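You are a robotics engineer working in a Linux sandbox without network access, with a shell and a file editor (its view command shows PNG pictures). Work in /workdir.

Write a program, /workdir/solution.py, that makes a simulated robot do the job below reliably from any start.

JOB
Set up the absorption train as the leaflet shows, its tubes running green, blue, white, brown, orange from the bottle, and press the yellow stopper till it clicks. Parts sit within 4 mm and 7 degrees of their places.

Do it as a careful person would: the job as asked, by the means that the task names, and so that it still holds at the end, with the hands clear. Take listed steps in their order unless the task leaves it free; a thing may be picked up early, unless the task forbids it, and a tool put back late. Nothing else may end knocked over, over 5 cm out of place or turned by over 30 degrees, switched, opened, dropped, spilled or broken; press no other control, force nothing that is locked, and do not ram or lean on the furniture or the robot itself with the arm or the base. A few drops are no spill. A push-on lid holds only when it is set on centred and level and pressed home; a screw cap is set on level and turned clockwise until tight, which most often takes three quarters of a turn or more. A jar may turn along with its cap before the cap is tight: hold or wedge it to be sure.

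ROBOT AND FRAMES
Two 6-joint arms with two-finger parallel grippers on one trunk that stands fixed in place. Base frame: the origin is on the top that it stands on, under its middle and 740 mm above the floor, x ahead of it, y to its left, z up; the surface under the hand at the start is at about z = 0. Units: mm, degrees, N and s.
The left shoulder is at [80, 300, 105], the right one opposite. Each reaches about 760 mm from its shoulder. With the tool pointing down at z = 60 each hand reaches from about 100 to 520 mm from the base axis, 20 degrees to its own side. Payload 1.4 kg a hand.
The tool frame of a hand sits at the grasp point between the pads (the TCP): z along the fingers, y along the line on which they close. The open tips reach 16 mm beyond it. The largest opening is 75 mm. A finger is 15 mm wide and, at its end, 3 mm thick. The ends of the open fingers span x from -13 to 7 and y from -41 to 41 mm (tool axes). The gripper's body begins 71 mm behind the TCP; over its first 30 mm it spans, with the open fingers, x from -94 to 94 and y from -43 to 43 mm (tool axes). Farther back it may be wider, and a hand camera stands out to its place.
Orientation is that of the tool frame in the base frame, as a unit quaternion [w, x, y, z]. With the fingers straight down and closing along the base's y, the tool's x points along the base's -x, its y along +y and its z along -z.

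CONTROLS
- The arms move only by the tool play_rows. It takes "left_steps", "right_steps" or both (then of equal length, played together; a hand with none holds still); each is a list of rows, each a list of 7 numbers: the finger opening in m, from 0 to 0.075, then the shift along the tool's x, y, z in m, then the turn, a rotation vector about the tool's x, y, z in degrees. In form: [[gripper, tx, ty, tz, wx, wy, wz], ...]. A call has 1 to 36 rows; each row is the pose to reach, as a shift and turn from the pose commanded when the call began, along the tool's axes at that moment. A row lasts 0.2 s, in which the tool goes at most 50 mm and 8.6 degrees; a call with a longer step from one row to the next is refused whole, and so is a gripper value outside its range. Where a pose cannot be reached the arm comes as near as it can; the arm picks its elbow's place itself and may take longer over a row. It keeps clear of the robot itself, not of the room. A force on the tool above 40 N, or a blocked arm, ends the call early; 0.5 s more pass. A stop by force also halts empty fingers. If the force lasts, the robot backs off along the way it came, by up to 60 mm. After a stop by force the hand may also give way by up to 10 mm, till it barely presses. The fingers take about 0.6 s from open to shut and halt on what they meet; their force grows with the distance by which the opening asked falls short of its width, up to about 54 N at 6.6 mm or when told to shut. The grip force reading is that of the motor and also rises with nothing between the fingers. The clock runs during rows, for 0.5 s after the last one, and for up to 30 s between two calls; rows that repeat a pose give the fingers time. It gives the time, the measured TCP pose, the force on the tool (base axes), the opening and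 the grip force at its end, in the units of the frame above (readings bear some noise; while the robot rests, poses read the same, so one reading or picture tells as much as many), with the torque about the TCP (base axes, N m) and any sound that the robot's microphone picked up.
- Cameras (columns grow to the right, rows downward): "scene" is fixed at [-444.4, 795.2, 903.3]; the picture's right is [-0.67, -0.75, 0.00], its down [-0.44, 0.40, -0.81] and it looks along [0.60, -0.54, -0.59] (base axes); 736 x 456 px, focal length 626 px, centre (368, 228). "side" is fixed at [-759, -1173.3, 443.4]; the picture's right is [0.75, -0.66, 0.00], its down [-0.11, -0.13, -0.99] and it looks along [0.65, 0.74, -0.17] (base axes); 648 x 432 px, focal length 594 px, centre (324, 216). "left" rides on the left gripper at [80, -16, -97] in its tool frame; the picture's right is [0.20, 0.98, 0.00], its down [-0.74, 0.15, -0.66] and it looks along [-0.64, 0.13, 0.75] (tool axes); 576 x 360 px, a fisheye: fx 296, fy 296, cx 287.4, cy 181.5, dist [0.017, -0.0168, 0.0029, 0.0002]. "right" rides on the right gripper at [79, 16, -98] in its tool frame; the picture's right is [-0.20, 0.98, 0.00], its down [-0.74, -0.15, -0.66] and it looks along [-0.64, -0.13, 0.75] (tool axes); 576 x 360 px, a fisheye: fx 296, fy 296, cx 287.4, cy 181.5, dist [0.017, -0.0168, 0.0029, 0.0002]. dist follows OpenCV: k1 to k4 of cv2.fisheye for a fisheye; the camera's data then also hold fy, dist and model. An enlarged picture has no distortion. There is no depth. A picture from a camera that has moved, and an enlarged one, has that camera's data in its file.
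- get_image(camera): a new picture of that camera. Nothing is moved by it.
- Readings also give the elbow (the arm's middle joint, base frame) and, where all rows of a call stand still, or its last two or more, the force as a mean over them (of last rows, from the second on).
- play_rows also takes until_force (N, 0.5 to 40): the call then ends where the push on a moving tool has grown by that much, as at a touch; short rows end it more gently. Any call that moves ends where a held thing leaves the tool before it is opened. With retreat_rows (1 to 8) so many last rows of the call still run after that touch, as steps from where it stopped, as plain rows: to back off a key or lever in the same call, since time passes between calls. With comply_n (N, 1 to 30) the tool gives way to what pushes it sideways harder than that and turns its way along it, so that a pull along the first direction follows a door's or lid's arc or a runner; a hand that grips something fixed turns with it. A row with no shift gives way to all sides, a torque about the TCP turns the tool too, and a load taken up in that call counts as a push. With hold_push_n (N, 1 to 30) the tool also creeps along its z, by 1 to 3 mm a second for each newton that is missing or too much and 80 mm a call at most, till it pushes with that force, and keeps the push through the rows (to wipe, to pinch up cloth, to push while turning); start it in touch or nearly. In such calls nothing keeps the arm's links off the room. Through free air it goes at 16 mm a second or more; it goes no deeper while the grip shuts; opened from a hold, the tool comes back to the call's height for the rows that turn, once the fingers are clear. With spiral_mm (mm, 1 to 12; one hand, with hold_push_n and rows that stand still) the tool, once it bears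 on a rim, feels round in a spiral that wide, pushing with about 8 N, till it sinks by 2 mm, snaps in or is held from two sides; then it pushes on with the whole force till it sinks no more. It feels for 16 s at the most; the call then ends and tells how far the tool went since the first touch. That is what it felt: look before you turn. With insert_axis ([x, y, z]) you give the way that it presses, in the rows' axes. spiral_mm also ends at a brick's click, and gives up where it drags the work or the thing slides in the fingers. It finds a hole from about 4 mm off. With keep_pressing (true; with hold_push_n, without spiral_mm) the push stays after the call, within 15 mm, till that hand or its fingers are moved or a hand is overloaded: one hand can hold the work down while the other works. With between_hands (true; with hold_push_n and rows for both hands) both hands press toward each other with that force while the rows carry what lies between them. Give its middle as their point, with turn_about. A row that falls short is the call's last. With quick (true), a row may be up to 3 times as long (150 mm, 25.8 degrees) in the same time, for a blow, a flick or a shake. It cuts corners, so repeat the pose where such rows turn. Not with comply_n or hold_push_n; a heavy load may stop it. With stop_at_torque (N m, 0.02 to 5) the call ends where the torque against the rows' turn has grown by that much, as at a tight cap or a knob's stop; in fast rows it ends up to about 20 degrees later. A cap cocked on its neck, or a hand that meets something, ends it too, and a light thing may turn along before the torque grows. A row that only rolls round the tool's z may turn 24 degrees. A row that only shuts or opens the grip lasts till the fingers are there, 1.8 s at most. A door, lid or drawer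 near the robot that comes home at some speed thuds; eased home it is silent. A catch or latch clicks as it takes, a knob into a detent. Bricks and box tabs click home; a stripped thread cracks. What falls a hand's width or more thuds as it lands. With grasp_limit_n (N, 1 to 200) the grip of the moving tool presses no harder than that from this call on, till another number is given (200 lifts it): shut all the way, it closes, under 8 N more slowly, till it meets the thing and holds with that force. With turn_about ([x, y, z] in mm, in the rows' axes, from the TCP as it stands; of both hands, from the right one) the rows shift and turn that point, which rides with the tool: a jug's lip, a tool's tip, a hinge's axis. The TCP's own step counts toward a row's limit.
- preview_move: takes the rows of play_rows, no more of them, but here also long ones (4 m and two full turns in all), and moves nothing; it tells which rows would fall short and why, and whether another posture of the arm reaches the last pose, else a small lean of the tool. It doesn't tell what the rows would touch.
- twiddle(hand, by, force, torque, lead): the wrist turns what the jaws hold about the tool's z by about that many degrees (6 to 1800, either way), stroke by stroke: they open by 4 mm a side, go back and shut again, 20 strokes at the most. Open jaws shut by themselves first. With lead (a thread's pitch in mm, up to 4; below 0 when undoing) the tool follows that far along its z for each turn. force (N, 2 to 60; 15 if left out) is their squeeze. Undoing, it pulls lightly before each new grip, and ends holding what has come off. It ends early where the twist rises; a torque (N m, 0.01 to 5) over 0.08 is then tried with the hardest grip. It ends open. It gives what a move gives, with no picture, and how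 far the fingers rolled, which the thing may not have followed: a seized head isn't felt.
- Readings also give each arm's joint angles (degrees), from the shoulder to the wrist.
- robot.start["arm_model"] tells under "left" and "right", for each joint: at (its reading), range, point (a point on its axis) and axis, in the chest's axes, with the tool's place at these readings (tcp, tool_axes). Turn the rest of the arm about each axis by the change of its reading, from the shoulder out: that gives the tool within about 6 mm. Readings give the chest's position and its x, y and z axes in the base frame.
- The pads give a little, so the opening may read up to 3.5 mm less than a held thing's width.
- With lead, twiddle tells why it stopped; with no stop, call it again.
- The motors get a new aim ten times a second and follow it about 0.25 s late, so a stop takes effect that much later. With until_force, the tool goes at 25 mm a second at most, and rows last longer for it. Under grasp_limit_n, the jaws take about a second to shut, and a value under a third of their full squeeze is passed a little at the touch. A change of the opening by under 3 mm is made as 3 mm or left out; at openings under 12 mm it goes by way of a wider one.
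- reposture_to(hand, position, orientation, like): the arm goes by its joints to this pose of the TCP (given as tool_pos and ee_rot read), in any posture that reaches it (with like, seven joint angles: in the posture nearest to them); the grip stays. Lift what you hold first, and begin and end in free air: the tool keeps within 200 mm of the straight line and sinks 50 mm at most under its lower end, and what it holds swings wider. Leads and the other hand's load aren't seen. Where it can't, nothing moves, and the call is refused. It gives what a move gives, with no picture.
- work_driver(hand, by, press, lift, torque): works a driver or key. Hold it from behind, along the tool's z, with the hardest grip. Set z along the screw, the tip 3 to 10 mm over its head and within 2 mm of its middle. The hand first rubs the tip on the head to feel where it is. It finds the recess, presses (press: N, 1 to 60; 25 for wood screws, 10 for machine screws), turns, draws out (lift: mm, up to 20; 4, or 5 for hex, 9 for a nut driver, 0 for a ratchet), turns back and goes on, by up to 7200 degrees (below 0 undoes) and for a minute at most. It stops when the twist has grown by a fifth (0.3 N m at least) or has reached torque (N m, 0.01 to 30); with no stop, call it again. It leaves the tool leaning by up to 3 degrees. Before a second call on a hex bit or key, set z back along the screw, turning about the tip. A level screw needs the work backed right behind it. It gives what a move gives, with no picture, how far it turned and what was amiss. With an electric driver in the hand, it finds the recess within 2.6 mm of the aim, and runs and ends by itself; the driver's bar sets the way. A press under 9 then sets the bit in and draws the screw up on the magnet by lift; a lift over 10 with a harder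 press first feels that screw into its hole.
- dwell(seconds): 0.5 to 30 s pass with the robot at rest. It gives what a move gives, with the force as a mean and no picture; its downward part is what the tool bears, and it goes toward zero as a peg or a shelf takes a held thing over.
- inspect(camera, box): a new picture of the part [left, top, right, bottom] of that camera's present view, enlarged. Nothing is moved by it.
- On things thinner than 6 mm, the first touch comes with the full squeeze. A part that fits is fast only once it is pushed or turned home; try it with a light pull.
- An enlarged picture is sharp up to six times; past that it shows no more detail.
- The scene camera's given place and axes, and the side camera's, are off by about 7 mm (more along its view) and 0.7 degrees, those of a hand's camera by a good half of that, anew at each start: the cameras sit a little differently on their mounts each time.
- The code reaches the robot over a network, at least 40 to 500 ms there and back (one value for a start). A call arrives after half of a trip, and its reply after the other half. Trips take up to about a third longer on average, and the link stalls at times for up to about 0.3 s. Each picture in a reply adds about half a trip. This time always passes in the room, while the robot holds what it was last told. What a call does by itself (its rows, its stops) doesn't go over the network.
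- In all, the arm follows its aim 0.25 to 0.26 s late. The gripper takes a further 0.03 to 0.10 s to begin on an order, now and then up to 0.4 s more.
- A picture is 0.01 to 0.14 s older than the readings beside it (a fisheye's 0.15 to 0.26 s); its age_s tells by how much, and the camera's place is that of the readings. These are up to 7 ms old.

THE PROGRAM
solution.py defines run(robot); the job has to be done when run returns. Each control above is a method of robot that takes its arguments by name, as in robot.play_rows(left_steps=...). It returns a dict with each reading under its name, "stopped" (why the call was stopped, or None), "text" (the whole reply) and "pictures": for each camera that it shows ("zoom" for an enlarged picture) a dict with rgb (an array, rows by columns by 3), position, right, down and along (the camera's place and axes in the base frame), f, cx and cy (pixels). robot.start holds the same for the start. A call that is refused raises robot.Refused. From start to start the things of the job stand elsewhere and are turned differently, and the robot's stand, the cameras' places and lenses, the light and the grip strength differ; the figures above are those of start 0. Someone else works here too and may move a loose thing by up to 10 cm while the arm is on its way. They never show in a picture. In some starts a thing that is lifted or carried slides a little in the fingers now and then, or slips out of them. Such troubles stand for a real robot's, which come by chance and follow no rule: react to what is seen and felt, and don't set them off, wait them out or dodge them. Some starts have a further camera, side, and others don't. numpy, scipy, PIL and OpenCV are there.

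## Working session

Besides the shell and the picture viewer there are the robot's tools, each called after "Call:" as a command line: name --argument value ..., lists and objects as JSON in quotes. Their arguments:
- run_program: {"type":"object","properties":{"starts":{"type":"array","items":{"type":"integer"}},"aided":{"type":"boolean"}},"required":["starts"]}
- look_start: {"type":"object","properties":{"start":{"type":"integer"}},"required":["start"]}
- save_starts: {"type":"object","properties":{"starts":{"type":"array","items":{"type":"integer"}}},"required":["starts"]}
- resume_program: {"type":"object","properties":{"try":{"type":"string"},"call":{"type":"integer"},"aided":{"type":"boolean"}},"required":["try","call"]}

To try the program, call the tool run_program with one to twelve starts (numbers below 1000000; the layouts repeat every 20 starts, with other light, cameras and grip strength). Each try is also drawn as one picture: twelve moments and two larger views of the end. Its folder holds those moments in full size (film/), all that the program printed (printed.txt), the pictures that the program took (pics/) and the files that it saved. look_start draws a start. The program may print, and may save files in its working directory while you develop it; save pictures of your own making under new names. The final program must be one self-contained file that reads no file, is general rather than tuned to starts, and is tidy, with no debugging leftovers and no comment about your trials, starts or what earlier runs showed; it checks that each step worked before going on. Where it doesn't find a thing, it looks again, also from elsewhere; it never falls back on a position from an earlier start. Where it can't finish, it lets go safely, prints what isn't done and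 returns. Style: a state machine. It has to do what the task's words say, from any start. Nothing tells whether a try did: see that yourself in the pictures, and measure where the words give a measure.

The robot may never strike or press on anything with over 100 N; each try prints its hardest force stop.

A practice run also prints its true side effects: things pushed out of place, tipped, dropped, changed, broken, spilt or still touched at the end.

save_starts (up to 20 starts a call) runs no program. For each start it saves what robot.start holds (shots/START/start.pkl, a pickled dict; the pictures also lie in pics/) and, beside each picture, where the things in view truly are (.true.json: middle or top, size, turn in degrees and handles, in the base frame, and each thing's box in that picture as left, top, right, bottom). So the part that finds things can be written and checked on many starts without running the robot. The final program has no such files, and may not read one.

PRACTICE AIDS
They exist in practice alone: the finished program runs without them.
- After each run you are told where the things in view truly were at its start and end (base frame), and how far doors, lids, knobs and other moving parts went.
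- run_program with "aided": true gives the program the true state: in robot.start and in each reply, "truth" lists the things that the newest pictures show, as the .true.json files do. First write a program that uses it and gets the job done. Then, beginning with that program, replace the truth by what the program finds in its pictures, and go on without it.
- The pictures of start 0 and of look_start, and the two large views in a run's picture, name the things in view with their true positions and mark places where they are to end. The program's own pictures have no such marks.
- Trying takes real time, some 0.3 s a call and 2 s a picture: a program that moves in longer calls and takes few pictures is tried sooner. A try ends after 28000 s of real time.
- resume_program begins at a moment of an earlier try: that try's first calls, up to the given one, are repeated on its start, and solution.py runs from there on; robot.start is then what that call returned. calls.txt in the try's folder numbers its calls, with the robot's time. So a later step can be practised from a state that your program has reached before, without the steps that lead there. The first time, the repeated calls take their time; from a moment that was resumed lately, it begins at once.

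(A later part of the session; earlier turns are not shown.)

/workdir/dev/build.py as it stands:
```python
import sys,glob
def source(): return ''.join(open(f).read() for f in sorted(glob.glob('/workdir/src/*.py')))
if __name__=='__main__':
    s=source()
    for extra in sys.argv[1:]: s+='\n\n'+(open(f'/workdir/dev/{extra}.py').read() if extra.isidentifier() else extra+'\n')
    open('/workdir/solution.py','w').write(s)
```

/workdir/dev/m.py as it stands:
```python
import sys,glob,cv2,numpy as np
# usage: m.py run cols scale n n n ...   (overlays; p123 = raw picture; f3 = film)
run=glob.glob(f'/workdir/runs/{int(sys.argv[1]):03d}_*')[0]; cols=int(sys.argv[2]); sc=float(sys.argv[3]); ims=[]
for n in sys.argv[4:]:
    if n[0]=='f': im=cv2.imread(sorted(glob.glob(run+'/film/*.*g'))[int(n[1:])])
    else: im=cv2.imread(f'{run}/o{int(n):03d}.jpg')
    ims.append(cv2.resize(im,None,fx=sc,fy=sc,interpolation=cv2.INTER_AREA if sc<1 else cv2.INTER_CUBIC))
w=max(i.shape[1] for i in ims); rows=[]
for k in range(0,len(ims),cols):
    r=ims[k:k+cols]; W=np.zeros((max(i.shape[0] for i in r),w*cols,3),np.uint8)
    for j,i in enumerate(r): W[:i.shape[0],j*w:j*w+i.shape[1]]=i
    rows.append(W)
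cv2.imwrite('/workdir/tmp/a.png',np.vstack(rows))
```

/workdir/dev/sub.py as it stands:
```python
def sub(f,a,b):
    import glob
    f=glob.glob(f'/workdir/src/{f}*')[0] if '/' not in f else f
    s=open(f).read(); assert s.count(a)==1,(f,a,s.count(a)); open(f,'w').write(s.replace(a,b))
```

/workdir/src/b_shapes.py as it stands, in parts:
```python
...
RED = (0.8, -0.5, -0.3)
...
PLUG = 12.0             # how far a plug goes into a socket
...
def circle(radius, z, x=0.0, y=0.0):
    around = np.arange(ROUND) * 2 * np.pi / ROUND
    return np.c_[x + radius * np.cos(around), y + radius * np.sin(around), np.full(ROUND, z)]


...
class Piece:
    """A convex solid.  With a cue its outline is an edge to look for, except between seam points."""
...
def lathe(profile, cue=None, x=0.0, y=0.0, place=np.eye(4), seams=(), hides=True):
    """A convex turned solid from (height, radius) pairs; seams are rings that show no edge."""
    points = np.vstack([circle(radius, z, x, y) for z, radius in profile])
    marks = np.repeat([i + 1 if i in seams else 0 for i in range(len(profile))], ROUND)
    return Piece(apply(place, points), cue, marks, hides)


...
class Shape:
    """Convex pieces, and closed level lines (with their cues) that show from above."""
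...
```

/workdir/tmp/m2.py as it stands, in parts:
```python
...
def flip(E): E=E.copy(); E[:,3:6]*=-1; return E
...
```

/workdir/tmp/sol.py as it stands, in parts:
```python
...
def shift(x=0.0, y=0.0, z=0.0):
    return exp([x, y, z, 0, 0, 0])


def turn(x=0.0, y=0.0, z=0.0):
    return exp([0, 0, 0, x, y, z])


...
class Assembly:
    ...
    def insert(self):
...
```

```bash
cd /workdir; ls runs/013_start0/state*; cat runs/013_start0/calls.txt | tail -50; cat tmp/f4.py
```

```text
runs/013_start0/state056.pkl
runs/013_start0/state058.pkl
runs/013_start0/state064.pkl
runs/013_start0/state066.pkl
runs/013_start0/state068.pkl
runs/013_start0/state077.pkl
runs/013_start0/state080.pkl
runs/013_start0/state081.pkl
runs/013_start0/state083.pkl
runs/013_start0/state090.pkl
runs/013_start0/state092.pkl
runs/013_start0/state094.pkl
runs/013_start0/state101.pkl
runs/013_start0/state104.pkl
runs/013_start0/state105.pkl
runs/013_start0/state107.pkl
runs/013_start0/state112.pkl
runs/013_start0/state114.pkl
runs/013_start0/state116.pkl
runs/013_start0/state122.pkl
runs/013_start0/state125.pkl
runs/013_start0/state126.pkl
runs/013_start0/state128.pkl
runs/013_start0/state134.pkl
runs/013_start0/state136.pkl
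runs/013_start0/state138.pkl
runs/013_start0/state146.pkl
runs/013_start0/state149.pkl
runs/013_start0/state150.pkl
runs/013_start0/state152.pkl
runs/013_start0/state157.pkl
runs/013_start0/state159.pkl
runs/013_start0/state161.pkl
runs/013_start0/state168.pkl
runs/013_start0/state171.pkl
runs/013_start0/state172.pkl
runs/013_start0/state173.pkl
runs/013_start0/state175.pkl
runs/013_start0/state182.pkl
runs/013_start0/state184.pkl
runs/013_start0/state186.pkl
runs/013_start0/state193.pkl
144 246.2 s play_rows
145 248.6 s play_rows
146 249.0 s get_image
147 250.5 s play_rows
148 252.2 s play_rows
149 253.6 s play_rows
150 254.0 s inspect
151 259.1 s play_rows
152 259.5 s inspect
153 261.1 s play_rows
154 262.6 s play_rows
155 263.1 s inspect
156 264.6 s play_rows
157 266.3 s play_rows
158 268.4 s play_rows
159 268.9 s inspect
160 275.5 s play_rows
161 276.0 s get_image
162 278.1 s play_rows
163 278.5 s get_image
164 280.1 s play_rows
165 281.2 s play_rows
166 283.5 s play_rows
167 285.9 s play_rows
168 286.3 s get_image
169 288.0 s play_rows
170 289.7 s play_rows
171 291.2 s play_rows
172 291.7 s inspect
173 296.8 s play_rows
174 299.8 s play_rows
175 300.2 s inspect
176 301.9 s play_rows
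177 303.4 s play_rows
178 303.8 s inspect
179 305.4 s play_rows
180 306.5 s play_rows
181 307.7 s play_rows
182 309.4 s play_rows
183 310.9 s play_rows
184 311.4 s inspect
185 319.9 s play_rows
186 320.3 s inspect
187 322.1 s play_rows
188 322.5 s inspect
189 324.3 s play_rows
190 325.5 s play_rows
191 326.6 s play_rows
192 327.7 s play_rows
193 329.5 s play_rows
import sys; sys.path.insert(0,'dev'); sys.path.insert(0,'tmp')
from f2 import *
def cur(r,n):
    a,arm,sh=getlook(r,n); t=a.step.part; a.world.loosen(t,[2,1,1,1,1,1],44); a.world.locate(arm,sh,t); return [(a.world,arm,sh,t)]
cases=sum([cur(13,n) for n in(184,186,188,175,178)],[])+old(31,'bridge')[3:]+old(37,'bridge')[3:]
def make(r0,z1,r1,r2,z2,rc,z3,ch,sr,sl,sz,sch):
    S=Shape([lathe([(-sl,sr-sch),(sch-sl,sr),(sl-sch,sr),(sl,sr-sch)],RED,place=shift(z=sz)@turn(y=90))]+[Piece(np.vstack([circle(4,z3,x),circle(4,40,x),circle(4,48,0.7*x)])) for x in(-25,25)])
    for x in(-25,25): S=S+Shape([lathe([(0,r0),(z1,r1),(z2,r2)],RED,x,seams=[2]),lathe([(z2,rc),(z3-ch,rc),(z3,rc-ch)],RED,x)])
    return S
ims=fitshape(cases,make,dict(r0=5.2,z1=3,r1=7,r2=7,z2=12,rc=9.5,z3=22,ch=1,sr=6.5,sl=15,sz=44,sch=0.1),dict(r0=.3,z1=.5,r1=.2,r2=.2,z2=.3,z3=.3,ch=.25,sr=.15,sl=.5,sz=.3,rc=.1),5,np.diag([3,2,2,2,2,2])**2)
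sheet([ims[0],ims[2],ims[-1]],3)
```

```bash
cd /workdir; python3 - <<'E'
import sys; sys.path.insert(0,'dev')
from sub import sub
sub('b_','''    return Shape([lathe([(0, 5.2), (3, 7.0), (PLUG, 7.0)], cue, x, seams=[2]),
                  lathe([(PLUG, 9.5), (PLUG + 9, 9.5), (PLUG + 10, 8.5)], cue, x)])''','''    return Shape([lathe([(0, 5.15), (3, 6.6), (PLUG, 6.6)], cue, x, seams=[2]),
                  lathe([(PLUG, 9.45), (21.15, 9.45), (22, 8.6)], cue, x)])''')
sub('b_','''lathe([(-15, 6.5), (15, 6.5)], RED, place=shift(z=44) @ turn(y=90))
    legs = [Piece(np.vstack([circle(4.5, 21, x), circle(4.5, 40, x), circle(4.5, 48, 0.7 * x)]))''','''lathe([(-15, 6.45), (15, 6.45)], RED, place=shift(z=44.1) @ turn(y=90))
    legs = [Piece(np.vstack([circle(4, 22, x), circle(4, 40, x), circle(4, 48, 0.7 * x)]))''')
E
grep -n "^==" runs/013_start0/printed.txt | tail -12; tail -60 runs/013_start0/printed.txt
```

```text
183:== lift orange tube call 157 t=266.3
186:== carry orange tube call 159 t=268.4
190:== insert orange tube call 161 t=275.5
203:== release orange tube call 168 t=285.9
207:== check orange tube call 171 t=291.2
211:== next orange tube call 172 t=291.2
213:== approach bridge call 173 t=296.8
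218:== grasp bridge call 175 t=299.8
227:== lift bridge call 182 t=309.4
230:== carry bridge call 184 t=310.9
236:== insert bridge call 186 t=319.9
249:== give_up bridge call 193 t=329.5
    [163] l rack 0.93 d=[-0.3 -1.  -0.6 -0.2  0.  -0. ]
    [163] l orange tube 0.71 d=[-0.5  0.1 -0.   0.   0.2  0.1]
  (164) l n=1 at [292.7 -62.  198.3] lag [-1.7  1.1 -3.9  0.9  0.6  0.2] F [ 1.8 -3.6  2.3] w 19.9 g 54.3   
  (165) l n=1 at [293.7 -63.2 200. ] lag [-1.   0.2 -3.7  0.8  0.6  0.2] F [ 0.9 -2.1  0.9] w 19.9 g 53.9   
  (166) l n=7 at [294.2 -62.4 175.9] lag [-0.2  0.4 -3.1  0.7  0.6  0.2] F [ 0.5 -1.6  0.6] w 19.9 g 54.2   
42.346907026590685
  (167) l n=7 at [292.6 -62.8 133.7] lag [-1.5 -0.1  4.4 -0.  -0.1  0.1] F [ 1.1 -2.2  5.2] w 19.9 g 53.9   
0.4157932220342957
    [168] l rack 0.97 d=[ 0.9 -0.7  0.2  0.   0.  -0.1]
    [168] l orange tube 0.73 d=[-0.  -0.1  0.  -0.   0.  -0.2]
0.30691265880190954
== release orange tube call 168 t=285.9
  (169) l n=1 at [294.5 -60.6 133.4] lag [-0.2  1.8 -1.8  0.5  0.4  0.2] F [-2.9  4.4 -2.6] w 19.9 g 53.6   
  (170) l n=3 at [293.3 -61.6 133.8] lag [-1.3  0.8 -1.4  0.5  0.4  0. ] F [-0.8  0.3  0.2] w 37.1 g 0.1   
  (171) l n=3 at [293.6 -61.6 163.4] lag [ 0.5  0.1 -0.4 -0.2 -0.2 -0. ] F [-2.6  3.4 -2.5] w 37.1 g 0.0   
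== check orange tube call 171 t=291.2
    [172] l rack 0.88 d=[-0.1  0.7 -0.7  0.1 -0.   0. ]
    [172] l orange tube 0.87 d=[ 0.6 -0.   0.5  0.1 -0.9 -0.3]
orange tube placed [-0.  -0.6  0.5 -0.9 -0.  -0.3]
== next orange tube call 172 t=291.2
  (173) l n=17 at [278.  451.5 249.3] lag [-3.3 -3.1 -0.1 -0.4  0.4  0.2] F [ 1.6 -0.9  1.4] w 37.1 g 0.1   
== approach bridge call 173 t=296.8
  (174) r n=10 at [ 262.1 -317.1   80.7] lag [ 0.   1.4  0.4  0.1 -0.5  0. ] F [ 0.2 -1.1  1.4] w 29.0 g 0.2   
    [175] r tray 0.76 d=[ 2.3 -5.6 -4.2 -0.3 -1.8  1. ]
    [175] r bridge 0.88 d=[-1.5 -0.1  1.4 -0.5  1.3 -0.8]
   grasp az -92 tilt 34 point [ 0.  0. 44.]
== grasp bridge call 175 t=299.8
  (176) r n=1 at [ 262.1 -317.2   81.5] lag [ 1.7  1.5  1.4  0.  -1.  -0.1] F [ 0.6 -0.8  0.2] w 29.0 g 0.1   
  (177) r n=3 at [ 260.  -317.6   51.2] lag [ 0.8  1.3  2.4 -0.  -0.1 -0. ] F [ 0.6 -0.3  0.7] w 29.0 g 0.1   
    [178] r bridge 0.84 d=[-0.1  2.   0.1  0.   0.1 -0.2]
    [178] r fingers 0.88 d=[0.  0.1 0.1 0.1 0.  0.1]
  (179) r n=1 at [ 259.6 -319.2   48.9] lag [-0.3  0.   0.8 -0.2  0.2 -0. ] F [ 0.1  0.1 -0.7] w 29.0 g 0.0   
  (180) r n=1 at [ 259.7 -318.7   48.6] lag [-0.9 -0.3 -0.1 -0.3  0.5  0.2] F [-1.1 -0.5  0.5] w 29.0 g 0.0   
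  (181) r n=1 at [ 260.5 -316.9   48.9] lag [-0.8  1.1 -0.6 -0.1  0.4  0.3] F [ 1.1  0.1 -0.4] w 29.0 g 0.0   
  (182) r n=3 at [ 260.3 -317.3   49.8] lag [-0.9  0.7  0.3 -0.   0.2  0.2] F [ 0.6  0.2 -0.3] w 11.2 g 53.6 {'grasp_limit_n': 50}  
== lift bridge call 182 t=309.4
  (183) r n=3 at [ 260.9 -317.    77.4] lag [-0.2  0.9 -2.4 -0.1  0.3  0.1] F [-1.2  0.3 -1.9] w 10.8 g 53.9   
    [184] r bridge 0.52 d=[ 2.7 -0.7 -1.  -0.5 -2.1  0.2]
== carry bridge call 184 t=310.9
  (185) r n=34 at [337.2 101.3 198.3] lag [-5.7 -0.1  0.4  0.2  0.1  0.1] F [-4.6 -5.4 -5.4] w 11.2 g 53.4   
    [186] r rack 0.89 d=[ 2.2  0.4 -1.4 -0.2 -0.4 -0.1]
    [186] r green tube 0.76 d=[-0.1 -0.  -0.4 -0.4  0.1  0.1]
    [186] r blue tube 0.76 d=[ 0.3 -0.2 -0.  -1.  -0.4 -0.2]
    [186] r bridge 0.53 d=[ 0.3 -0.  -0.1  0.1 -0.1  0. ]
== insert bridge call 186 t=319.9
  (187) r n=1 at [342.9 102.  195.7] lag [-3.5 -0.6  1.8  0.1 -0.2  0.1] F [-4.4 -5.  -4.9] w 11.2 g 54.2   
    [188] r rack 0.92 d=[ 0.4  0.4 -0.1  0.1  0.1  0. ]
    [188] r green tube 0.82 d=[-0.   0.2 -0.1 -0.   0.1  0. ]
    [188] r blue tube 0.79 d=[ 0.1 -0.1  0.1 -0.2 -0.1  0.1]
    [188] r bridge 0.46 d=[ 0.1 -0.1 -0.   0.1 -0.   0.1]
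  (189) r n=1 at [344.5 103.6 182.9] lag [-1.6  0.5 -0.6 -0.1 -0.  -0.2] F [4.8 5.3 4.8] w 10.8 g 54.4   
  (190) r n=1 at [344.  103.  182.3] lag [-0.6  0.4 -2.4 -0.3  0.2 -0.4] F [-0.6  0.7 -0.5] w 10.8 g 53.7   
  (191) r n=1 at [343.6 102.4 183.7] lag [ 0.2 -0.2 -2.6 -0.6  0.1 -0.4] F [-0.4 -0.7 -1.9] w 11.2 g 54.0   
  (192) r n=1 at [342.3 102.7 185.3] lag [-0.2 -0.2 -1.5 -0.2 -0.  -0.1] F [4.1 3.3 1.5] w 11.2 g 53.3   
  (193) r n=4 at [342.7 102.2 181.5] lag [ 0.2 -0.8 10.4  0.9 -0.8  0.1] F [0.5 1.7 3.9] w 11.2 g 53.0   
12.037195797969034
insert: the bridge doesn't go in
== give_up bridge call 193 t=329.5
Not done: bridge, bridge, bridge, bridge, bridge, guard tube, funnel, stopper
real 20.107499865
```

View /workdir/start0/pics/000_scene.png

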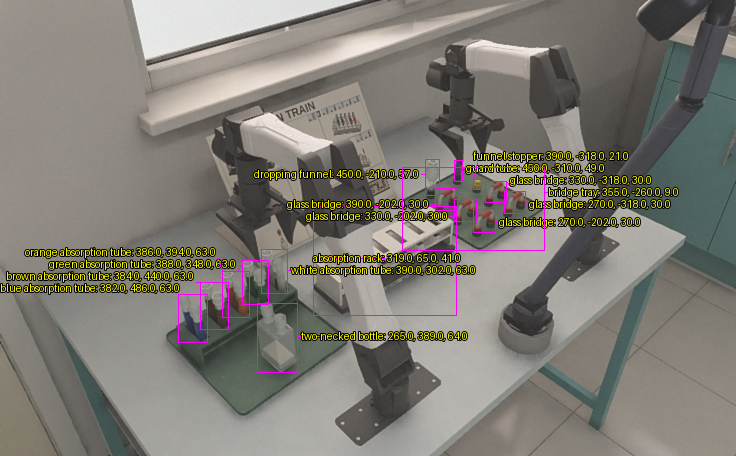

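```bash
cd /workdir; python3 - <<'E'
import sys; sys.path.insert(0,'dev')
from sub import sub
sub('f_','''            options += [(grip.costs[i] + 0.6 * max(0, 9 - room), grip, grip.tools[i], flip, tools[i])
''','''            options += [(grip.costs[i] + 0.6 * max(0, 9 - room) + 4 * (flip[0, 0] < 0), grip, grip.tools[i], flip, tools[i])
''')
E
python3 dev/build.py tail "RESUME='/workdir/runs/013_start0/state173.pkl'"
```

```text
(no output)
```

Call:
resume_program --try "013_start0" --call 173

```text
start 0: the program ran to its end; ended at 541 s after 149 calls; force stops 0; side effects: at funnel is still touched; picture: runs/014_start0/film.png
truly, at the start (base frame, mm): absorption rack middle [319.0, 65.0, 41.0], turned -92.0 degrees; two-necked bottle middle [265.0, 389.0, 64.0], turned -88.0 degrees; green absorption tube middle [388.0, 348.0, 63.0], turned -88.0 degrees; blue absorption tube middle [382.0, 486.0, 63.0], turned -88.0 degrees; white absorption tube middle [390.0, 302.0, 63.0], turned -88.0 degrees; brown absorption tube middle [384.0, 440.0, 63.0], turned -88.0 degrees; orange absorption tube middle [386.0, 394.0, 63.0], turned -88.0 degrees; glass bridge middle [270.0, -202.0, 30.0], turned -90.0 degrees; glass bridge middle [270.0, -318.0, 30.0], turned -90.0 degrees; glass bridge middle [330.0, -202.0, 30.0], turned -90.0 degrees; glass bridge middle [330.0, -318.0, 30.0], turned -90.0 degrees; glass bridge middle [390.0, -202.0, 30.0], turned -90.0 degrees; guard tube middle [450.0, -310.0, 49.0], turned -90.0 degrees; dropping funnel middle [450.0, -210.0, 57.0], turned -90.0 degrees; funnel stopper middle [390.0, -318.0, 21.0], turned 90.0 degrees; bridge tray middle [355.0, -260.0, 9.0], turned -90.0 degrees
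truly, at the end (base frame, mm): absorption rack middle [319.0, 65.0, 41.0], turned -92.0 degrees; two-necked bottle middle [324.0, 190.0, 77.0], turned -92.0 degrees; green absorption tube middle [322.0, 140.0, 76.0], turned -93.0 degrees; blue absorption tube middle [320.0, 90.0, 76.0], turned -93.0 degrees; white absorption tube middle [318.0, 40.0, 76.0], turned -92.0 degrees; brown absorption tube middle [316.0, -10.0, 76.0], turned -92.0 degrees; orange absorption tube middle [314.0, -60.0, 76.0], turned -92.0 degrees; glass bridge middle [304.0, 166.0, 150.0], turned -92.0 degrees; glass bridge middle [341.0, 114.0, 150.0], turned 88.0 degrees; glass bridge middle [301.0, 66.0, 150.0], turned -93.0 degrees; glass bridge middle [336.0, 15.0, 150.0], turned 87.0 degrees; glass bridge middle [296.0, -33.0, 150.0], turned -91.0 degrees; guard tube middle [334.0, -59.0, 169.0], turned -91.0 degrees; dropping funnel middle [345.0, 188.0, 192.0], turned -91.0 degrees; funnel stopper middle [390.0, -318.0, 21.0], turned 90.0 degrees; absorption tube tray middle [335.0, 392.0, 27.0], turned -88.0 degrees
.7  6.1  0.5 -0.4  0.1] F [0.4 0.3 5.1] w 16.4 g 53.6   
-0.6176695059435247
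    [307] r rack 0.98 d=[-0.3 -0.4  0.1 -0.1  0.1 -0.1]
    [307] r orange tube 0.61 d=[ 0.2  0.1  0.2 -0.4 -0.   0. ]
    [307] r guard tube 0.57 d=[ 0.1 -0.2 -0.  -0.2 -0.1  0.4]
-0.4366641841626233
== release guard tube call 307 t=512.3
  (308) r n=1 at [328.1 -63.2 191.6] lag [-0.9  0.1  1.1 -0.3  0.2 -0.4] F [-0.9  0.1  0.4] w 16.4 g 53.7   
  (309) r n=3 at [328.5 -63.1 191.1] lag [-0.5  0.2  0.7 -0.1  0.1 -0.3] F [0.2 1.6 0.5] w 33.6 g 0.2   
  (310) r n=3 at [328.6 -63.7 221.2] lag [-0.2 -0.4 -0.   0.2 -0.4  0.2] F [-1.9 -3.5 -3.6] w 33.6 g 0.0   
== check guard tube call 310 t=517.7
    [311] r rack 0.99 d=[-0.3 -0.6 -0.1 -0.1  0.   0. ]
    [311] r orange tube 0.66 d=[ 0.2  0.2 -0.  -0.1 -0.1 -0. ]
    [311] r guard tube 0.50 d=[-0.   0.9 -0.8 -1.3  0.3  0.1]
guard tube placed [ 0.7 -0.  -0.6  0.4  1.3  0.1]
== next guard tube call 311 t=517.7
== approach funnel call 311 t=517.7
  (312) r n=13 at [ 440.8 -221.3  138.9] lag [-1.4  0.   2.2  0.  -0.1 -0.3] F [0.3 0.7 0.1] w 36.8 g 0.0   
    [313] r tray 0.93 d=[ 1.   0.3  0.6 -0.1 -0.3 -0.1]
    [313] r funnel 0.60 d=[-0.9  0.6 -1.3 -0.   0.3  0. ]
   grasp az 59 tilt 50 point [ 0.  0. 97.]
== grasp funnel call 313 t=522.6
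  (314) r n=1 at [ 441.5 -223.1  136.8] lag [-1.1 -0.6  2.  -0.1 -0.1 -0.1] F [ 2.3 -0.5  1.4] w 36.8 g 0.1   
  (315) r n=3 at [ 442.9 -222.4  108.3] lag [-0.  -0.2  4.2 -0.1 -0.5 -0.1] F [-0.6 -0.5  0.7] w 36.8 g 0.1   
    [316] r funnel 0.61 d=[ 0.1 -0.7  0.2 -0.1 -0.3  0. ]
    [316] r fingers 0.90 d=[-0.  -0.   0.1  0.  -0.   0. ]
  (317) r n=1 at [ 443.1 -222.8  106.4] lag [ 1.  -0.7  3.6  0.  -0.5 -0.1] F [-1.3 -0.2 -0.1] w 36.8 g 0.0   
  (318) r n=3 at [ 443.2 -220.9  107.8] lag [ 1.   1.2  4.9  0.7 -0.5  0.2] F [-0.6  0.4  0.2] w 19.6 g 54.2 {'grasp_limit_n': 50}  
== lift funnel call 318 t=529.9
  (319) r n=3 at [ 439.9 -222.2  129.5] lag [-2.7 -2.  -5.  -0.2  0.9 -0.1] F [-0.2  0.8 -2.7] w 19.2 g 53.6   
    [320] r funnel 0.57 d=[ 3.4  0.6 -0.6 -0.4 -1.4 -0.3]
== carry funnel call 320 t=531.4
  (321) r n=20 at [347.2 180.5 243.3] lag [  2.3  -1.8 -12.9  -1.3   0.7  -0. ] F [-2.5 -3.8 -3.5] w 19.2 g 53.8   
    [322] r rack 0.00 d=[-0.  0.  0. -0.  0.  0.]
    [322] r bottle 0.00 d=[-0.  0.  0.  0. -0.  0.]
    [322] r funnel 0.63 d=[ 0.1 -0.3 -0.  -0.2 -0.2 -0.4]
carry: the funnel and its place aren't both seen
== give_up funnel call 322 t=540.0
Not done: funnel, stopper
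real 26.889952288
```

```bash
cd /workdir; python3 dev/m.py 14 3 0.9 313 316 320 322 307 311; grep -v "^  (" runs/014_start0/printed.txt | cut -c1-110 | head -150
```

```text
== approach bridge call 173 t=0
    [175] r tray 0.71 d=[ 2.3 -5.4 -3.9 -0.3 -1.7  1. ]
    [175] r bridge 0.87 d=[-1.6 -0.   1.4 -0.5  1.3 -0.8]
   grasp az -92 tilt 34 point [ 0.  0. 44.]
== grasp bridge call 175 t=300.2
    [178] r bridge 0.86 d=[ 0.2  1.6  0.1  0.1  0.  -0.1]
    [178] r fingers 0.88 d=[0.  0.1 0.  0.1 0.  0.1]
== lift bridge call 180 t=307.7
    [182] r bridge 0.77 d=[ 1.2 -0.1 -0.4  0.9 -0.3  0.1]
== carry bridge call 182 t=309.2
    [184] r rack 0.93 d=[ 1.2 -0.5 -0.6 -0.2 -0.2  0.1]
    [184] r green tube 0.82 d=[-0.2  0.  -0.5 -0.4  0.1  0.1]
    [184] r blue tube 0.81 d=[ 0.2 -0.3 -0.  -1.1 -0.4 -0.1]
    [184] r bridge 0.60 d=[ 0.3 -0.2 -0.1  0.1 -0.1  0.2]
== insert bridge call 184 t=317.2
    [186] r rack 0.87 d=[ 0.6  1.9  0.2  0.3  0.  -0.2]
    [186] r green tube 0.80 d=[ 0.1  0.1 -0.1 -0.2  0.1  0. ]
    [186] r blue tube 0.81 d=[ 0.2 -0.1  0.1 -0.3 -0.1  0. ]
    [186] r bridge 0.63 d=[ 0.2  0.1 -0.1  0.2 -0.1  0. ]
-0.0563889728589686
-0.035711062289379925
    [194] r rack 0.87 d=[-0.2  0.5  0.6  0.1  0.2 -0. ]
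    [194] r green tube 0.76 d=[-0.1 -0.2 -0.1 -0.7  0.   0.1]
    [194] r blue tube 0.78 d=[ 0.1 -0.5  0.1 -0.2  0.2 -0. ]
    [194] r bridge 0.46 d=[ 0.1 -0.3  0.3 -0.3  0.   0. ]
-0.32825253709044944
== release bridge call 194 t=329.5
== check bridge call 197 t=335.1
    [198] r rack 0.87 d=[ 1.  -1.9 -1.3 -0.1 -0.3  0.2]
    [198] r green tube 0.79 d=[-0.2 -0.1 -0.3 -0.5  0.2  0.1]
    [198] r blue tube 0.81 d=[-0.1 -0.3  0.  -0.   0.2 -0.1]
    [198] r bridge 0.92 d=[-0.  -0.7  0.  -0.1  0.3 -0.4]
bridge placed [ 0.5 -0.   0.1 -0.3 -0.1 -0.3]
== next bridge call 198 t=335.1
== approach bridge call 198 t=335.1
    [200] r tray 0.76 d=[ 1.1 -0.3 -0.4 -0.4 -0.2 -0.4]
    [200] r bridge 0.90 d=[-0.   0.1 -0.5  0.   0.8 -0.1]
   grasp az -91 tilt 34 point [ 0.  0. 44.]
== grasp bridge call 200 t=343.4
    [202] r bridge 0.88 d=[ 0.2  0.6 -0.   0.  -0.  -0.1]
    [202] r fingers 0.87 d=[0. 0. 0. 0. 0. 0.]
== lift bridge call 204 t=349.7
    [206] r bridge 0.76 d=[ 1.6 -1.4  0.2 -1.  -0.7 -0.1]
== carry bridge call 206 t=351.2
    [208] r rack 0.90 d=[-0.5 -1.6  0.5 -0.1  0.1  0.2]
    [208] r white tube 0.75 d=[-0.1  0.2 -0.2  0.6 -0.   0.2]
    [208] r brown tube 0.78 d=[-0.1  0.2  0.1 -0.2 -0.   0.1]
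    [208] r bridge 0.49 d=[ 0.4 -0.2 -0.2  0.1 -0.1  0.1]
== insert bridge call 208 t=359.5
    [210] r rack 0.96 d=[-0.3 -0.3  0.3 -0.   0.1 -0. ]
    [210] r white tube 0.74 d=[-0.  -0.1 -0.1  0.   0.   0. ]
    [210] r brown tube 0.77 d=[-0.2 -0.1 -0.  -0.   0.   0.1]
    [210] r bridge 0.53 d=[ 0.  -0.1 -0.   0.2  0.  -0. ]
-0.1138662782544202
-0.654908848861993
    [215] r rack 0.97 d=[-0.3 -0.3  0.1  0.   0.   0. ]
    [215] r white tube 0.77 d=[-0.   0.1 -0.1  0.2  0.1 -0. ]
    [215] r brown tube 0.75 d=[-0.1 -0.   0.  -0.1  0.   0. ]
    [215] r bridge 0.47 d=[ 0.3 -0.1  0.1 -0.3 -0.1 -0. ]
-0.5435822129082624
== release bridge call 215 t=368.2
== check bridge call 218 t=373.8
    [219] r rack 0.95 d=[ 0.2 -0.7 -0.  -0.1 -0.   0. ]
    [219] r white tube 0.75 d=[ 0.2  0.1 -0.1 -0.3  0.2 -0. ]
    [219] r brown tube 0.77 d=[ 0.1 -0.4  0.   0.1  0.1 -0.2]
    [219] r bridge 0.85 d=[-0.5 -0.6  0.1 -0.2  0.3 -1. ]
bridge placed [ 0.5 -0.4  0.1 -0.3 -0.2 -0.7]
== next bridge call 219 t=373.8
== approach bridge call 219 t=373.8
    [221] r tray 0.75 d=[ 1.1  1.4  2.2  0.2 -0.5 -0.2]
    [221] r bridge 0.91 d=[-0.1  0.1 -0.4 -0.  -0.  -0.1]
   grasp az 89 tilt 37 point [ 0.  0. 44.]
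== grasp bridge call 221 t=379.2
    [223] r bridge 0.80 d=[-1.   0.1 -0.   0.1 -0.2  0.1]
    [223] r fingers 0.68 d=[ 0.  0. -0.  0. -0.  0.]
== lift bridge call 224 t=384.4
    [226] r bridge 0.54 d=[-3.7  0.8 -1.1  0.7  1.   0.1]
== carry bridge call 226 t=385.9
    [228] r rack 0.79 d=[ 0.8  0.6  1.1 -0.2 -0.1 -0.2]
    [228] r bottle 0.84 d=[-0.7 -0.2 -0.2 -0.1  0.3  0.1]
    [228] r green tube 0.78 d=[ 0.2  0.1 -0.  -0.6  0.1  0.2]
    [228] r bridge 0.78 d=[ 0.7 -0.1  0.5  0.4 -0.3 -0. ]
== insert bridge call 228 t=392.0
    [230] r rack 0.87 d=[-0.4 -0.4  1.   0.2  0.1 -0.1]
    [230] r bottle 0.83 d=[-0.5  0.  -0.1 -0.1  0.2 -0. ]
    [230] r green tube 0.79 d=[ 0.3  0.   0.1 -0.2  0.   0.1]
    [230] r bridge 0.77 d=[ 0.1 -0.   0.   0.   0.   0. ]
-0.23196165301436622
-0.6232791839865826
    [238] r rack 0.87 d=[ 0.1 -1.4  0.3 -0.1 -0.1  0.1]
    [238] r bottle 0.78 d=[-0.   0.3 -0.3 -0.1 -0.1 -0.1]
    [238] r green tube 0.73 d=[ 0.1  0.  -0.  -0.   0.1  0. ]
    [238] r bridge 0.45 d=[-0.3 -0.1  0.1 -0.4  0.2 -0.6]
-0.4053774794832492
== release bridge call 238 t=404.2
== check bridge call 241 t=409.9
    [242] r rack 0.82 d=[ 0.9  0.5  0.  -0.  -0.2 -0.1]
    [242] r bottle 0.79 d=[-0.5  0.2 -0.3 -0.1  0.2 -0. ]
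    [242] r green tube 0.80 d=[0.2 0.1 0.  0.  0.  0. ]
    [242] r bridge 0.92 d=[ 0.1 -0.1 -0.1 -0.   0.1  0.1]
bridge placed [-0.2 -0.  -0.1  0.1 -0.   0.2]
== next bridge call 242 t=409.9
== approach bridge call 242 t=409.9
    [244] r tray 0.79 d=[-0.5  0.4  0.3  0.1 -0.2 -0. ]
    [244] r bridge 0.89 d=[-0.2 -0.  -0.1 -0.   0.1 -0. ]
   grasp az 89 tilt 35 point [ 0.  0. 44.]
== grasp bridge call 244 t=416.3
    [246] r bridge 0.85 d=[-0.6  0.5  1.1  0.1 -0.   0. ]
    [246] r fingers 0.80 d=[0. 0. 0. 0. 0. 0.]
== lift bridge call 247 t=421.4
    [249] r bridge 0.74 d=[-1.2 -0.1 -0.4 -0.2  0.3 -0. ]
== carry bridge call 249 t=423.0
    [251] r rack 0.87 d=[ 0.5  0.7  0.7  0.1  0.  -0.1]
    [251] r blue tube 0.72 d=[ 0.3  0.1 -0.2 -0.2  0.1  0. ]
    [251] r white tube 0.77 d=[ 0.1  0.1 -0.1 -0.2  0.1  0.1]
    [251] r bridge 0.63 d=[-0.3  0.1 -0.2 -0.   0.1  0.1]
== insert bridge call 251 t=428.5
    [253] r rack 0.90 d=[-0.2 -0.3  0.   0.   0.   0. ]
    [253] r blue tube 0.70 d=[ 0.  -0.1 -0.  -0.   0.  -0.1]
    [253] r white tube 0.78 d=[-0.1 -0.1 -0.1 -0.1  0.1 -0. ]
    [253] r bridge 0.67 d=[-0.1  0.  -0.1 -0.   0.  -0. ]
2.5370126544118676
0.17096273981152876
    [261] r rack 0.92 d=[-0.2 -0.3  0.8  0.1 -0.  -0. ]
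    [261] r blue tube 0.72 d=[-0.4 -0.2 -0.2 -0.2  0.1  0. ]
    [261] r white tube 0.74 d=[ 0.1  0.   0.1 -0.2 -0.1 -0. ]
    [261] r bridge 0.56 d=[ 0.4 -0.   0.2  0.3 -0.3 -0.6]
-0.3605726786193202
== release bridge call 261 t=440.7
== check bridge call 264 t=446.3
    [265] r rack 0.86 d=[-0.3 -1.  -0.   0.1 -0.   0.2]
    [265] r blue tube 0.78 d=[-0.3 -0.2 -0.2 -0.1  0.1  0. ]
    [265] r white tube 0.78 d=[-0.1  0.  -0.1 -0.1 -0.   0. ]
    [265] r bridge 0.85 d=[-0.2  0.4  0.2 -0.6  0.3  0.3]
bridge placed [0.4 0.1 0.2 0.3 0.5 0.2]
== next bridge call 265 t=446.3
== approach bridge call 265 t=446.3
    [267] r tray 0.73 d=[ 0.9 -0.1 -1.1 -0.1  0.4 -0.2]
    [267] r bridge 0.89 d=[ 0.2 -0.1 -0.7 -0.1 -0.6 -0. ]
   grasp az 89 tilt 34 point [ 0.  0. 44.]
== grasp bridge call 267 t=452.3
    [270] r bridge 0.85 d=[ 0.1  0.2 -0.2  0.2 -0.  -0. ]
    [270] r fingers 0.86 d=[ 0.  0. -0.  0.  0.  0.]
== lift bridge call 274 t=461.9
    [276] r bridge 0.73 d=[-3.5 -0.4  0.1 -1.7  0.7  0. ]
== carry bridge call 276 t=463.5
    [278] r rack 0.83 d=[ 0.1 -1.2  1.2 -0.1 -0.   0.1]
    [278] r brown tube 0.72 d=[-0.5  0.2 -0.5  0.1  0.2  0.1]
    [278] r orange tube 0.74 d=[-0.1  0.5 -0.2  0.  -0.1  0.2]
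    [278] r bridge 0.65 d=[-0.2  0.   0.   0.   0.   0.1]
```

View /workdir/tmp/a.png

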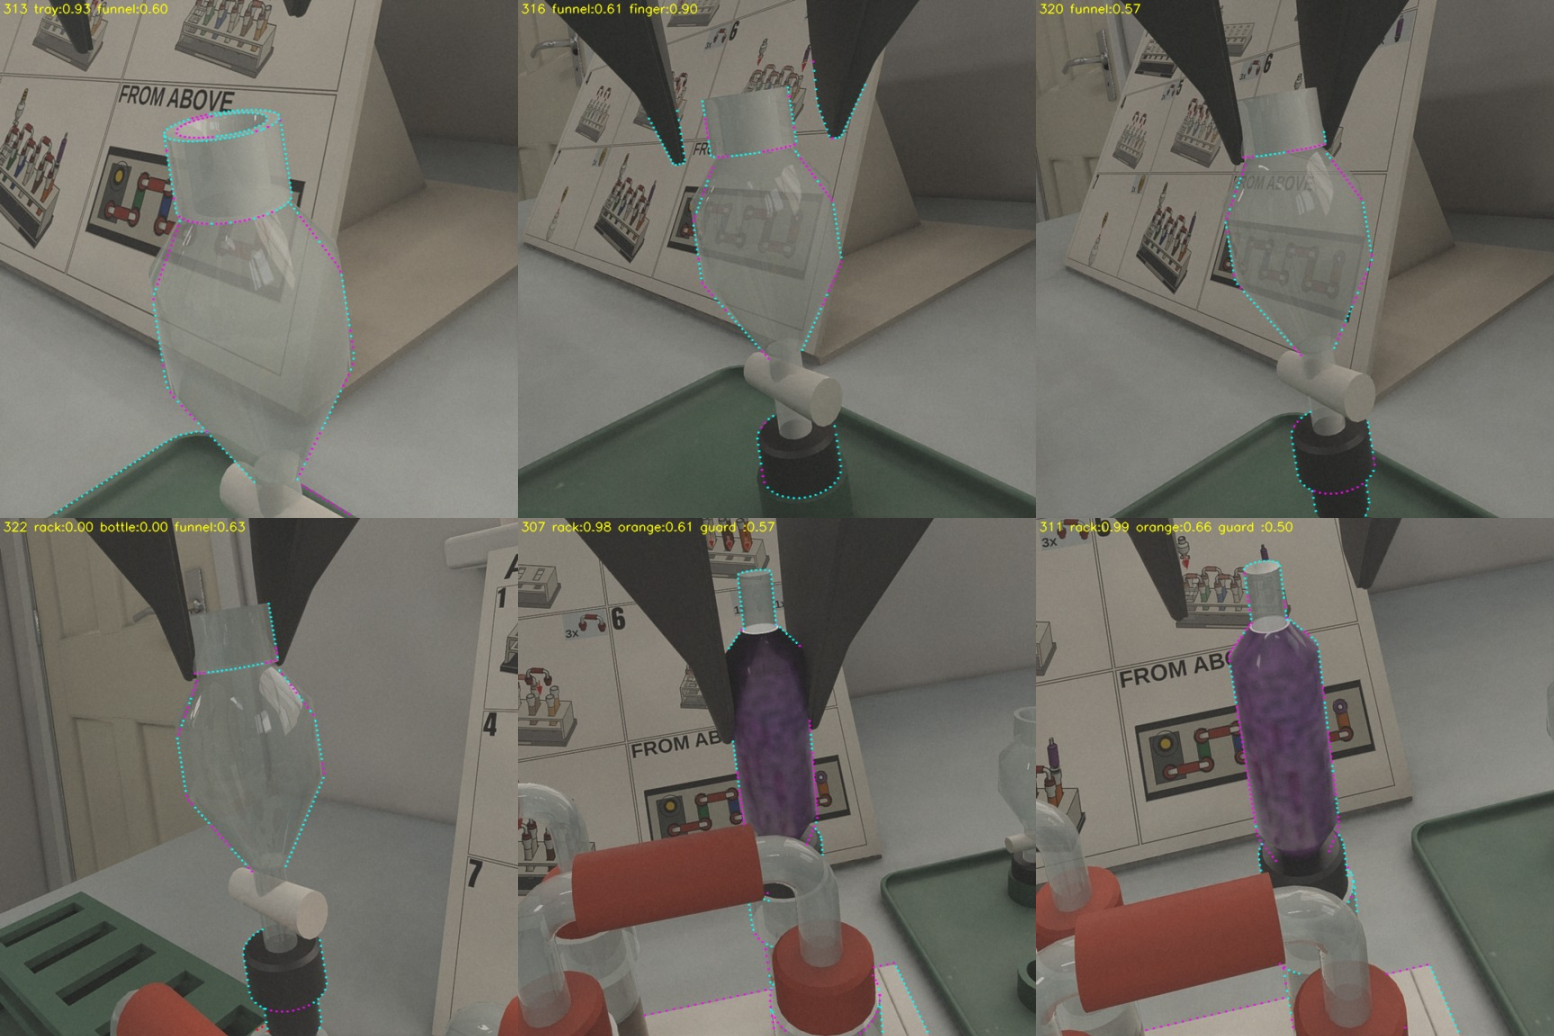

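```bash
cd /workdir; python3 -c "
import json
for t in json.load(open('shots/0/pics/000_scene.true.json')) if isinstance(json.load(open('shots/0/pics/000_scene.true.json')),list) else json.load(open('shots/0/pics/000_scene.true.json')).get('things'): print(t)
" | cut -c1-260; cat dev/lay.py; cat tmp/f2.py; grep -n "^==" runs/014_start0/printed.txt | tail -14
```

```text
{'name': 'absorption rack', 'centre': [319.0, 65.0, 41.0], 'size': [324.0, 100.0, 81.0], 'yaw': -92.0, 'tilt': 0, 'foot_top_z': [0.0, 81.0], 'box': [313, 206, 456, 315]}
{'name': 'two-necked bottle', 'centre': [265.0, 389.0, 64.0], 'size': [40.0, 62.0, 120.0], 'yaw': -88.0, 'tilt': 0, 'foot_top_z': [4.0, 124.0], 'box': [257, 303, 297, 372]}
{'name': 'green absorption tube', 'centre': [388.0, 348.0, 63.0], 'size': [21.0, 58.0, 122.0], 'yaw': -88.0, 'tilt': 1, 'foot_top_z': [2.0, 125.0], 'box': [242, 260, 268, 304]}
{'name': 'blue absorption tube', 'centre': [382.0, 486.0, 63.0], 'size': [21.0, 58.0, 122.0], 'yaw': -88.0, 'tilt': 1, 'foot_top_z': [2.0, 125.0], 'box': [178, 294, 207, 342]}
{'name': 'white absorption tube', 'centre': [390.0, 302.0, 63.0], 'size': [21.0, 58.0, 122.0], 'yaw': -88.0, 'tilt': 1, 'foot_top_z': [2.0, 125.0], 'box': [261, 249, 287, 293]}
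{'name': 'brown absorption tube', 'centre': [384.0, 440.0, 63.0], 'size': [21.0, 58.0, 122.0], 'yaw': -88.0, 'tilt': 1, 'foot_top_z': [2.0, 125.0], 'box': [200, 282, 228, 329]}
{'name': 'orange absorption tube', 'centre': [386.0, 394.0, 63.0], 'size': [21.0, 58.0, 122.0], 'yaw': -88.0, 'tilt': 1, 'foot_top_z': [2.0, 125.0], 'box': [222, 271, 249, 317]}
{'name': 'glass bridge', 'centre': [270.0, -202.0, 30.0], 'size': [69.0, 19.0, 50.0], 'yaw': -90.0, 'tilt': 0, 'foot_top_z': [5.0, 56.0], 'box': [473, 209, 495, 232]}
{'name': 'glass bridge', 'centre': [270.0, -318.0, 30.0], 'size': [69.0, 19.0, 50.0], 'yaw': -90.0, 'tilt': 0, 'foot_top_z': [5.0, 56.0], 'box': [504, 191, 525, 213]}
{'name': 'glass bridge', 'centre': [330.0, -202.0, 30.0], 'size': [69.0, 19.0, 50.0], 'yaw': -90.0, 'tilt': 0, 'foot_top_z': [5.0, 56.0], 'box': [454, 199, 476, 221]}
{'name': 'glass bridge', 'centre': [330.0, -318.0, 30.0], 'size': [69.0, 19.0, 50.0], 'yaw': -90.0, 'tilt': 0, 'foot_top_z': [5.0, 56.0], 'box': [485, 181, 506, 202]}
{'name': 'glass bridge', 'centre': [390.0, -202.0, 30.0], 'size': [69.0, 19.0, 50.0], 'yaw': -90.0, 'tilt': 0, 'foot_top_z': [5.0, 56.0], 'box': [435, 188, 457, 210]}
{'name': 'guard tube', 'centre': [450.0, -310.0, 49.0], 'size': [19.0, 19.0, 88.0], 'yaw': -90.0, 'tilt': 0, 'foot_top_z': [5.0, 93.0], 'box': [454, 160, 462, 181]}
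{'name': 'dropping funnel', 'centre': [450.0, -210.0, 57.0], 'size': [34.0, 34.0, 104.0], 'yaw': -90.0, 'tilt': 0, 'foot_top_z': [5.0, 109.0], 'box': [425, 159, 439, 195]}
{'name': 'funnel stopper', 'centre': [390.0, -318.0, 21.0], 'size': [19.0, 19.0, 31.0], 'yaw': 90.0, 'tilt': 0, 'foot_top_z': [5.0, 36.0], 'box': [473, 179, 481, 189]}
{'name': 'bridge tray', 'centre': [355.0, -260.0, 9.0], 'size': [250.0, 260.0, 17.0], 'yaw': -90.0, 'tilt': 0, 'foot_top_z': [0.0, 17.0], 'box': [402, 167, 544, 250]}
import json,numpy as np
def layouts():
    out=[]
    for i in range(20):
        d=json.load(open(f'/workdir/shots/{i}/pics/000_scene.true.json')); L={'bridges':[]}
        for t in d['things']:
            v=np.array(t['centre'][:2]+[t['yaw']])
            if t['name']=='glass bridge': L['bridges'].append(v)
            else: L[t['name'].replace(' absorption tube','')]=v
        out.append(L)
    return out
import sys; sys.path.insert(0,'dev')
from load import *
s,d=pickle.load(open('runs/005_start0/data.pkl','rb'))
def old(i,name):
    a=getstate(7,26); side,rd,p,b=d[i]; arm=a.left if side=='left' else a.right
    arm.take(rd); sh=Shot(p); arm.read=sh.place@inv(arm.lens); a.world.arm_moved(arm); t=named(a,name)
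    for x in t[0].lineage()[::-1]+t: a.world.locate(arm,sh,x)
    return [(a.world,arm,sh,x) for x in t]
def new(r,n,name):
    a,arm,sh=getlook(r,n); t=named(a,name)[0]; a.world.locate(arm,sh,t); return [(a.world,arm,sh,t)]
if __name__=='__main__':
  cases=sum([old(i,'rack') for i in(15,19,21,23,25,27)]+[new(7,n,'rack') for n in(16,23,25)],[])
  def make(L,W,x,bl,bw,bx,bh,hl,hw,hx,sl,sw,c,b):
    holes=[rectangle(hl,hw,81,hx)]+[rectangle(sl,sw,81,(i-1.5)*50) for i in range(5)]
    return Shape([block(L,W,bh,81,x=x),block(bl,bw,0,bh,DARK,x=bx,corner=c,bevel=min(b,c))],[(h,DARK) for h in holes]+[(rectangle(L,W,81,x),LIGHT)])
  ims=fitshape(cases,make,dict(L=316,W=80,x=0,bl=324,bw=100,bx=0,bh=15,hl=41.2,hw=63.4,hx=-125,sl=17,sw=55,c=4,b=3),dict(L=.5,W=.3,hl=.25,hw=.3,hx=.25,sl=.2,sw=.3,c=1,b=.6))[:3]
  cases=sum([new(r,n,'bottle') for r,n in((7,28),(7,31),(7,36),(9,28),(9,31),(9,39))]+[old(i,'bottle') for i in(6,9)],[])
  def make(H,c,b,fl,fw,f0,f1,fc,fb,nr,ny,top):
    return Shape([block(40,62,0,H,ANY,corner=c,bevel=min(b,c),hides=False),block(fl,fw,f0,f1,LIGHT,corner=fc,bevel=min(fb,fc))]+[lathe([(H+6,nr),(top-14,nr)],ANY,y=y,seams=[0,1],hides=False) for y in(-ny,ny)])+socket(top,-ny)+socket(top,ny)
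  ims+=fitshape(cases,make,dict(H=86.3,c=5,b=4,fl=34,fw=56,f0=3,f1=18,fc=4,fb=3,nr=8.5,ny=19,top=120),dict(c=.5,b=.5,ny=.25,top=.4,H=.5,f1=.4,f0=.4,fl=.3,fw=.3,fc=.5,fb=.5,nr=.2),4)[3:6]
  sheet(ims,3)
250:== next bridge call 288 t=481.6
251:== approach guard tube call 288 t=481.6
256:== grasp guard tube call 290 t=488.6
263:== lift guard tube call 295 t=496.1
266:== carry guard tube call 297 t=497.6
271:== insert guard tube call 299 t=502.5
287:== release guard tube call 307 t=512.3
291:== check guard tube call 310 t=517.7
296:== next guard tube call 311 t=517.7
297:== approach funnel call 311 t=517.7
302:== grasp funnel call 313 t=522.6
309:== lift funnel call 318 t=529.9
312:== carry funnel call 320 t=531.4
318:== give_up funnel call 322 t=540.0
```

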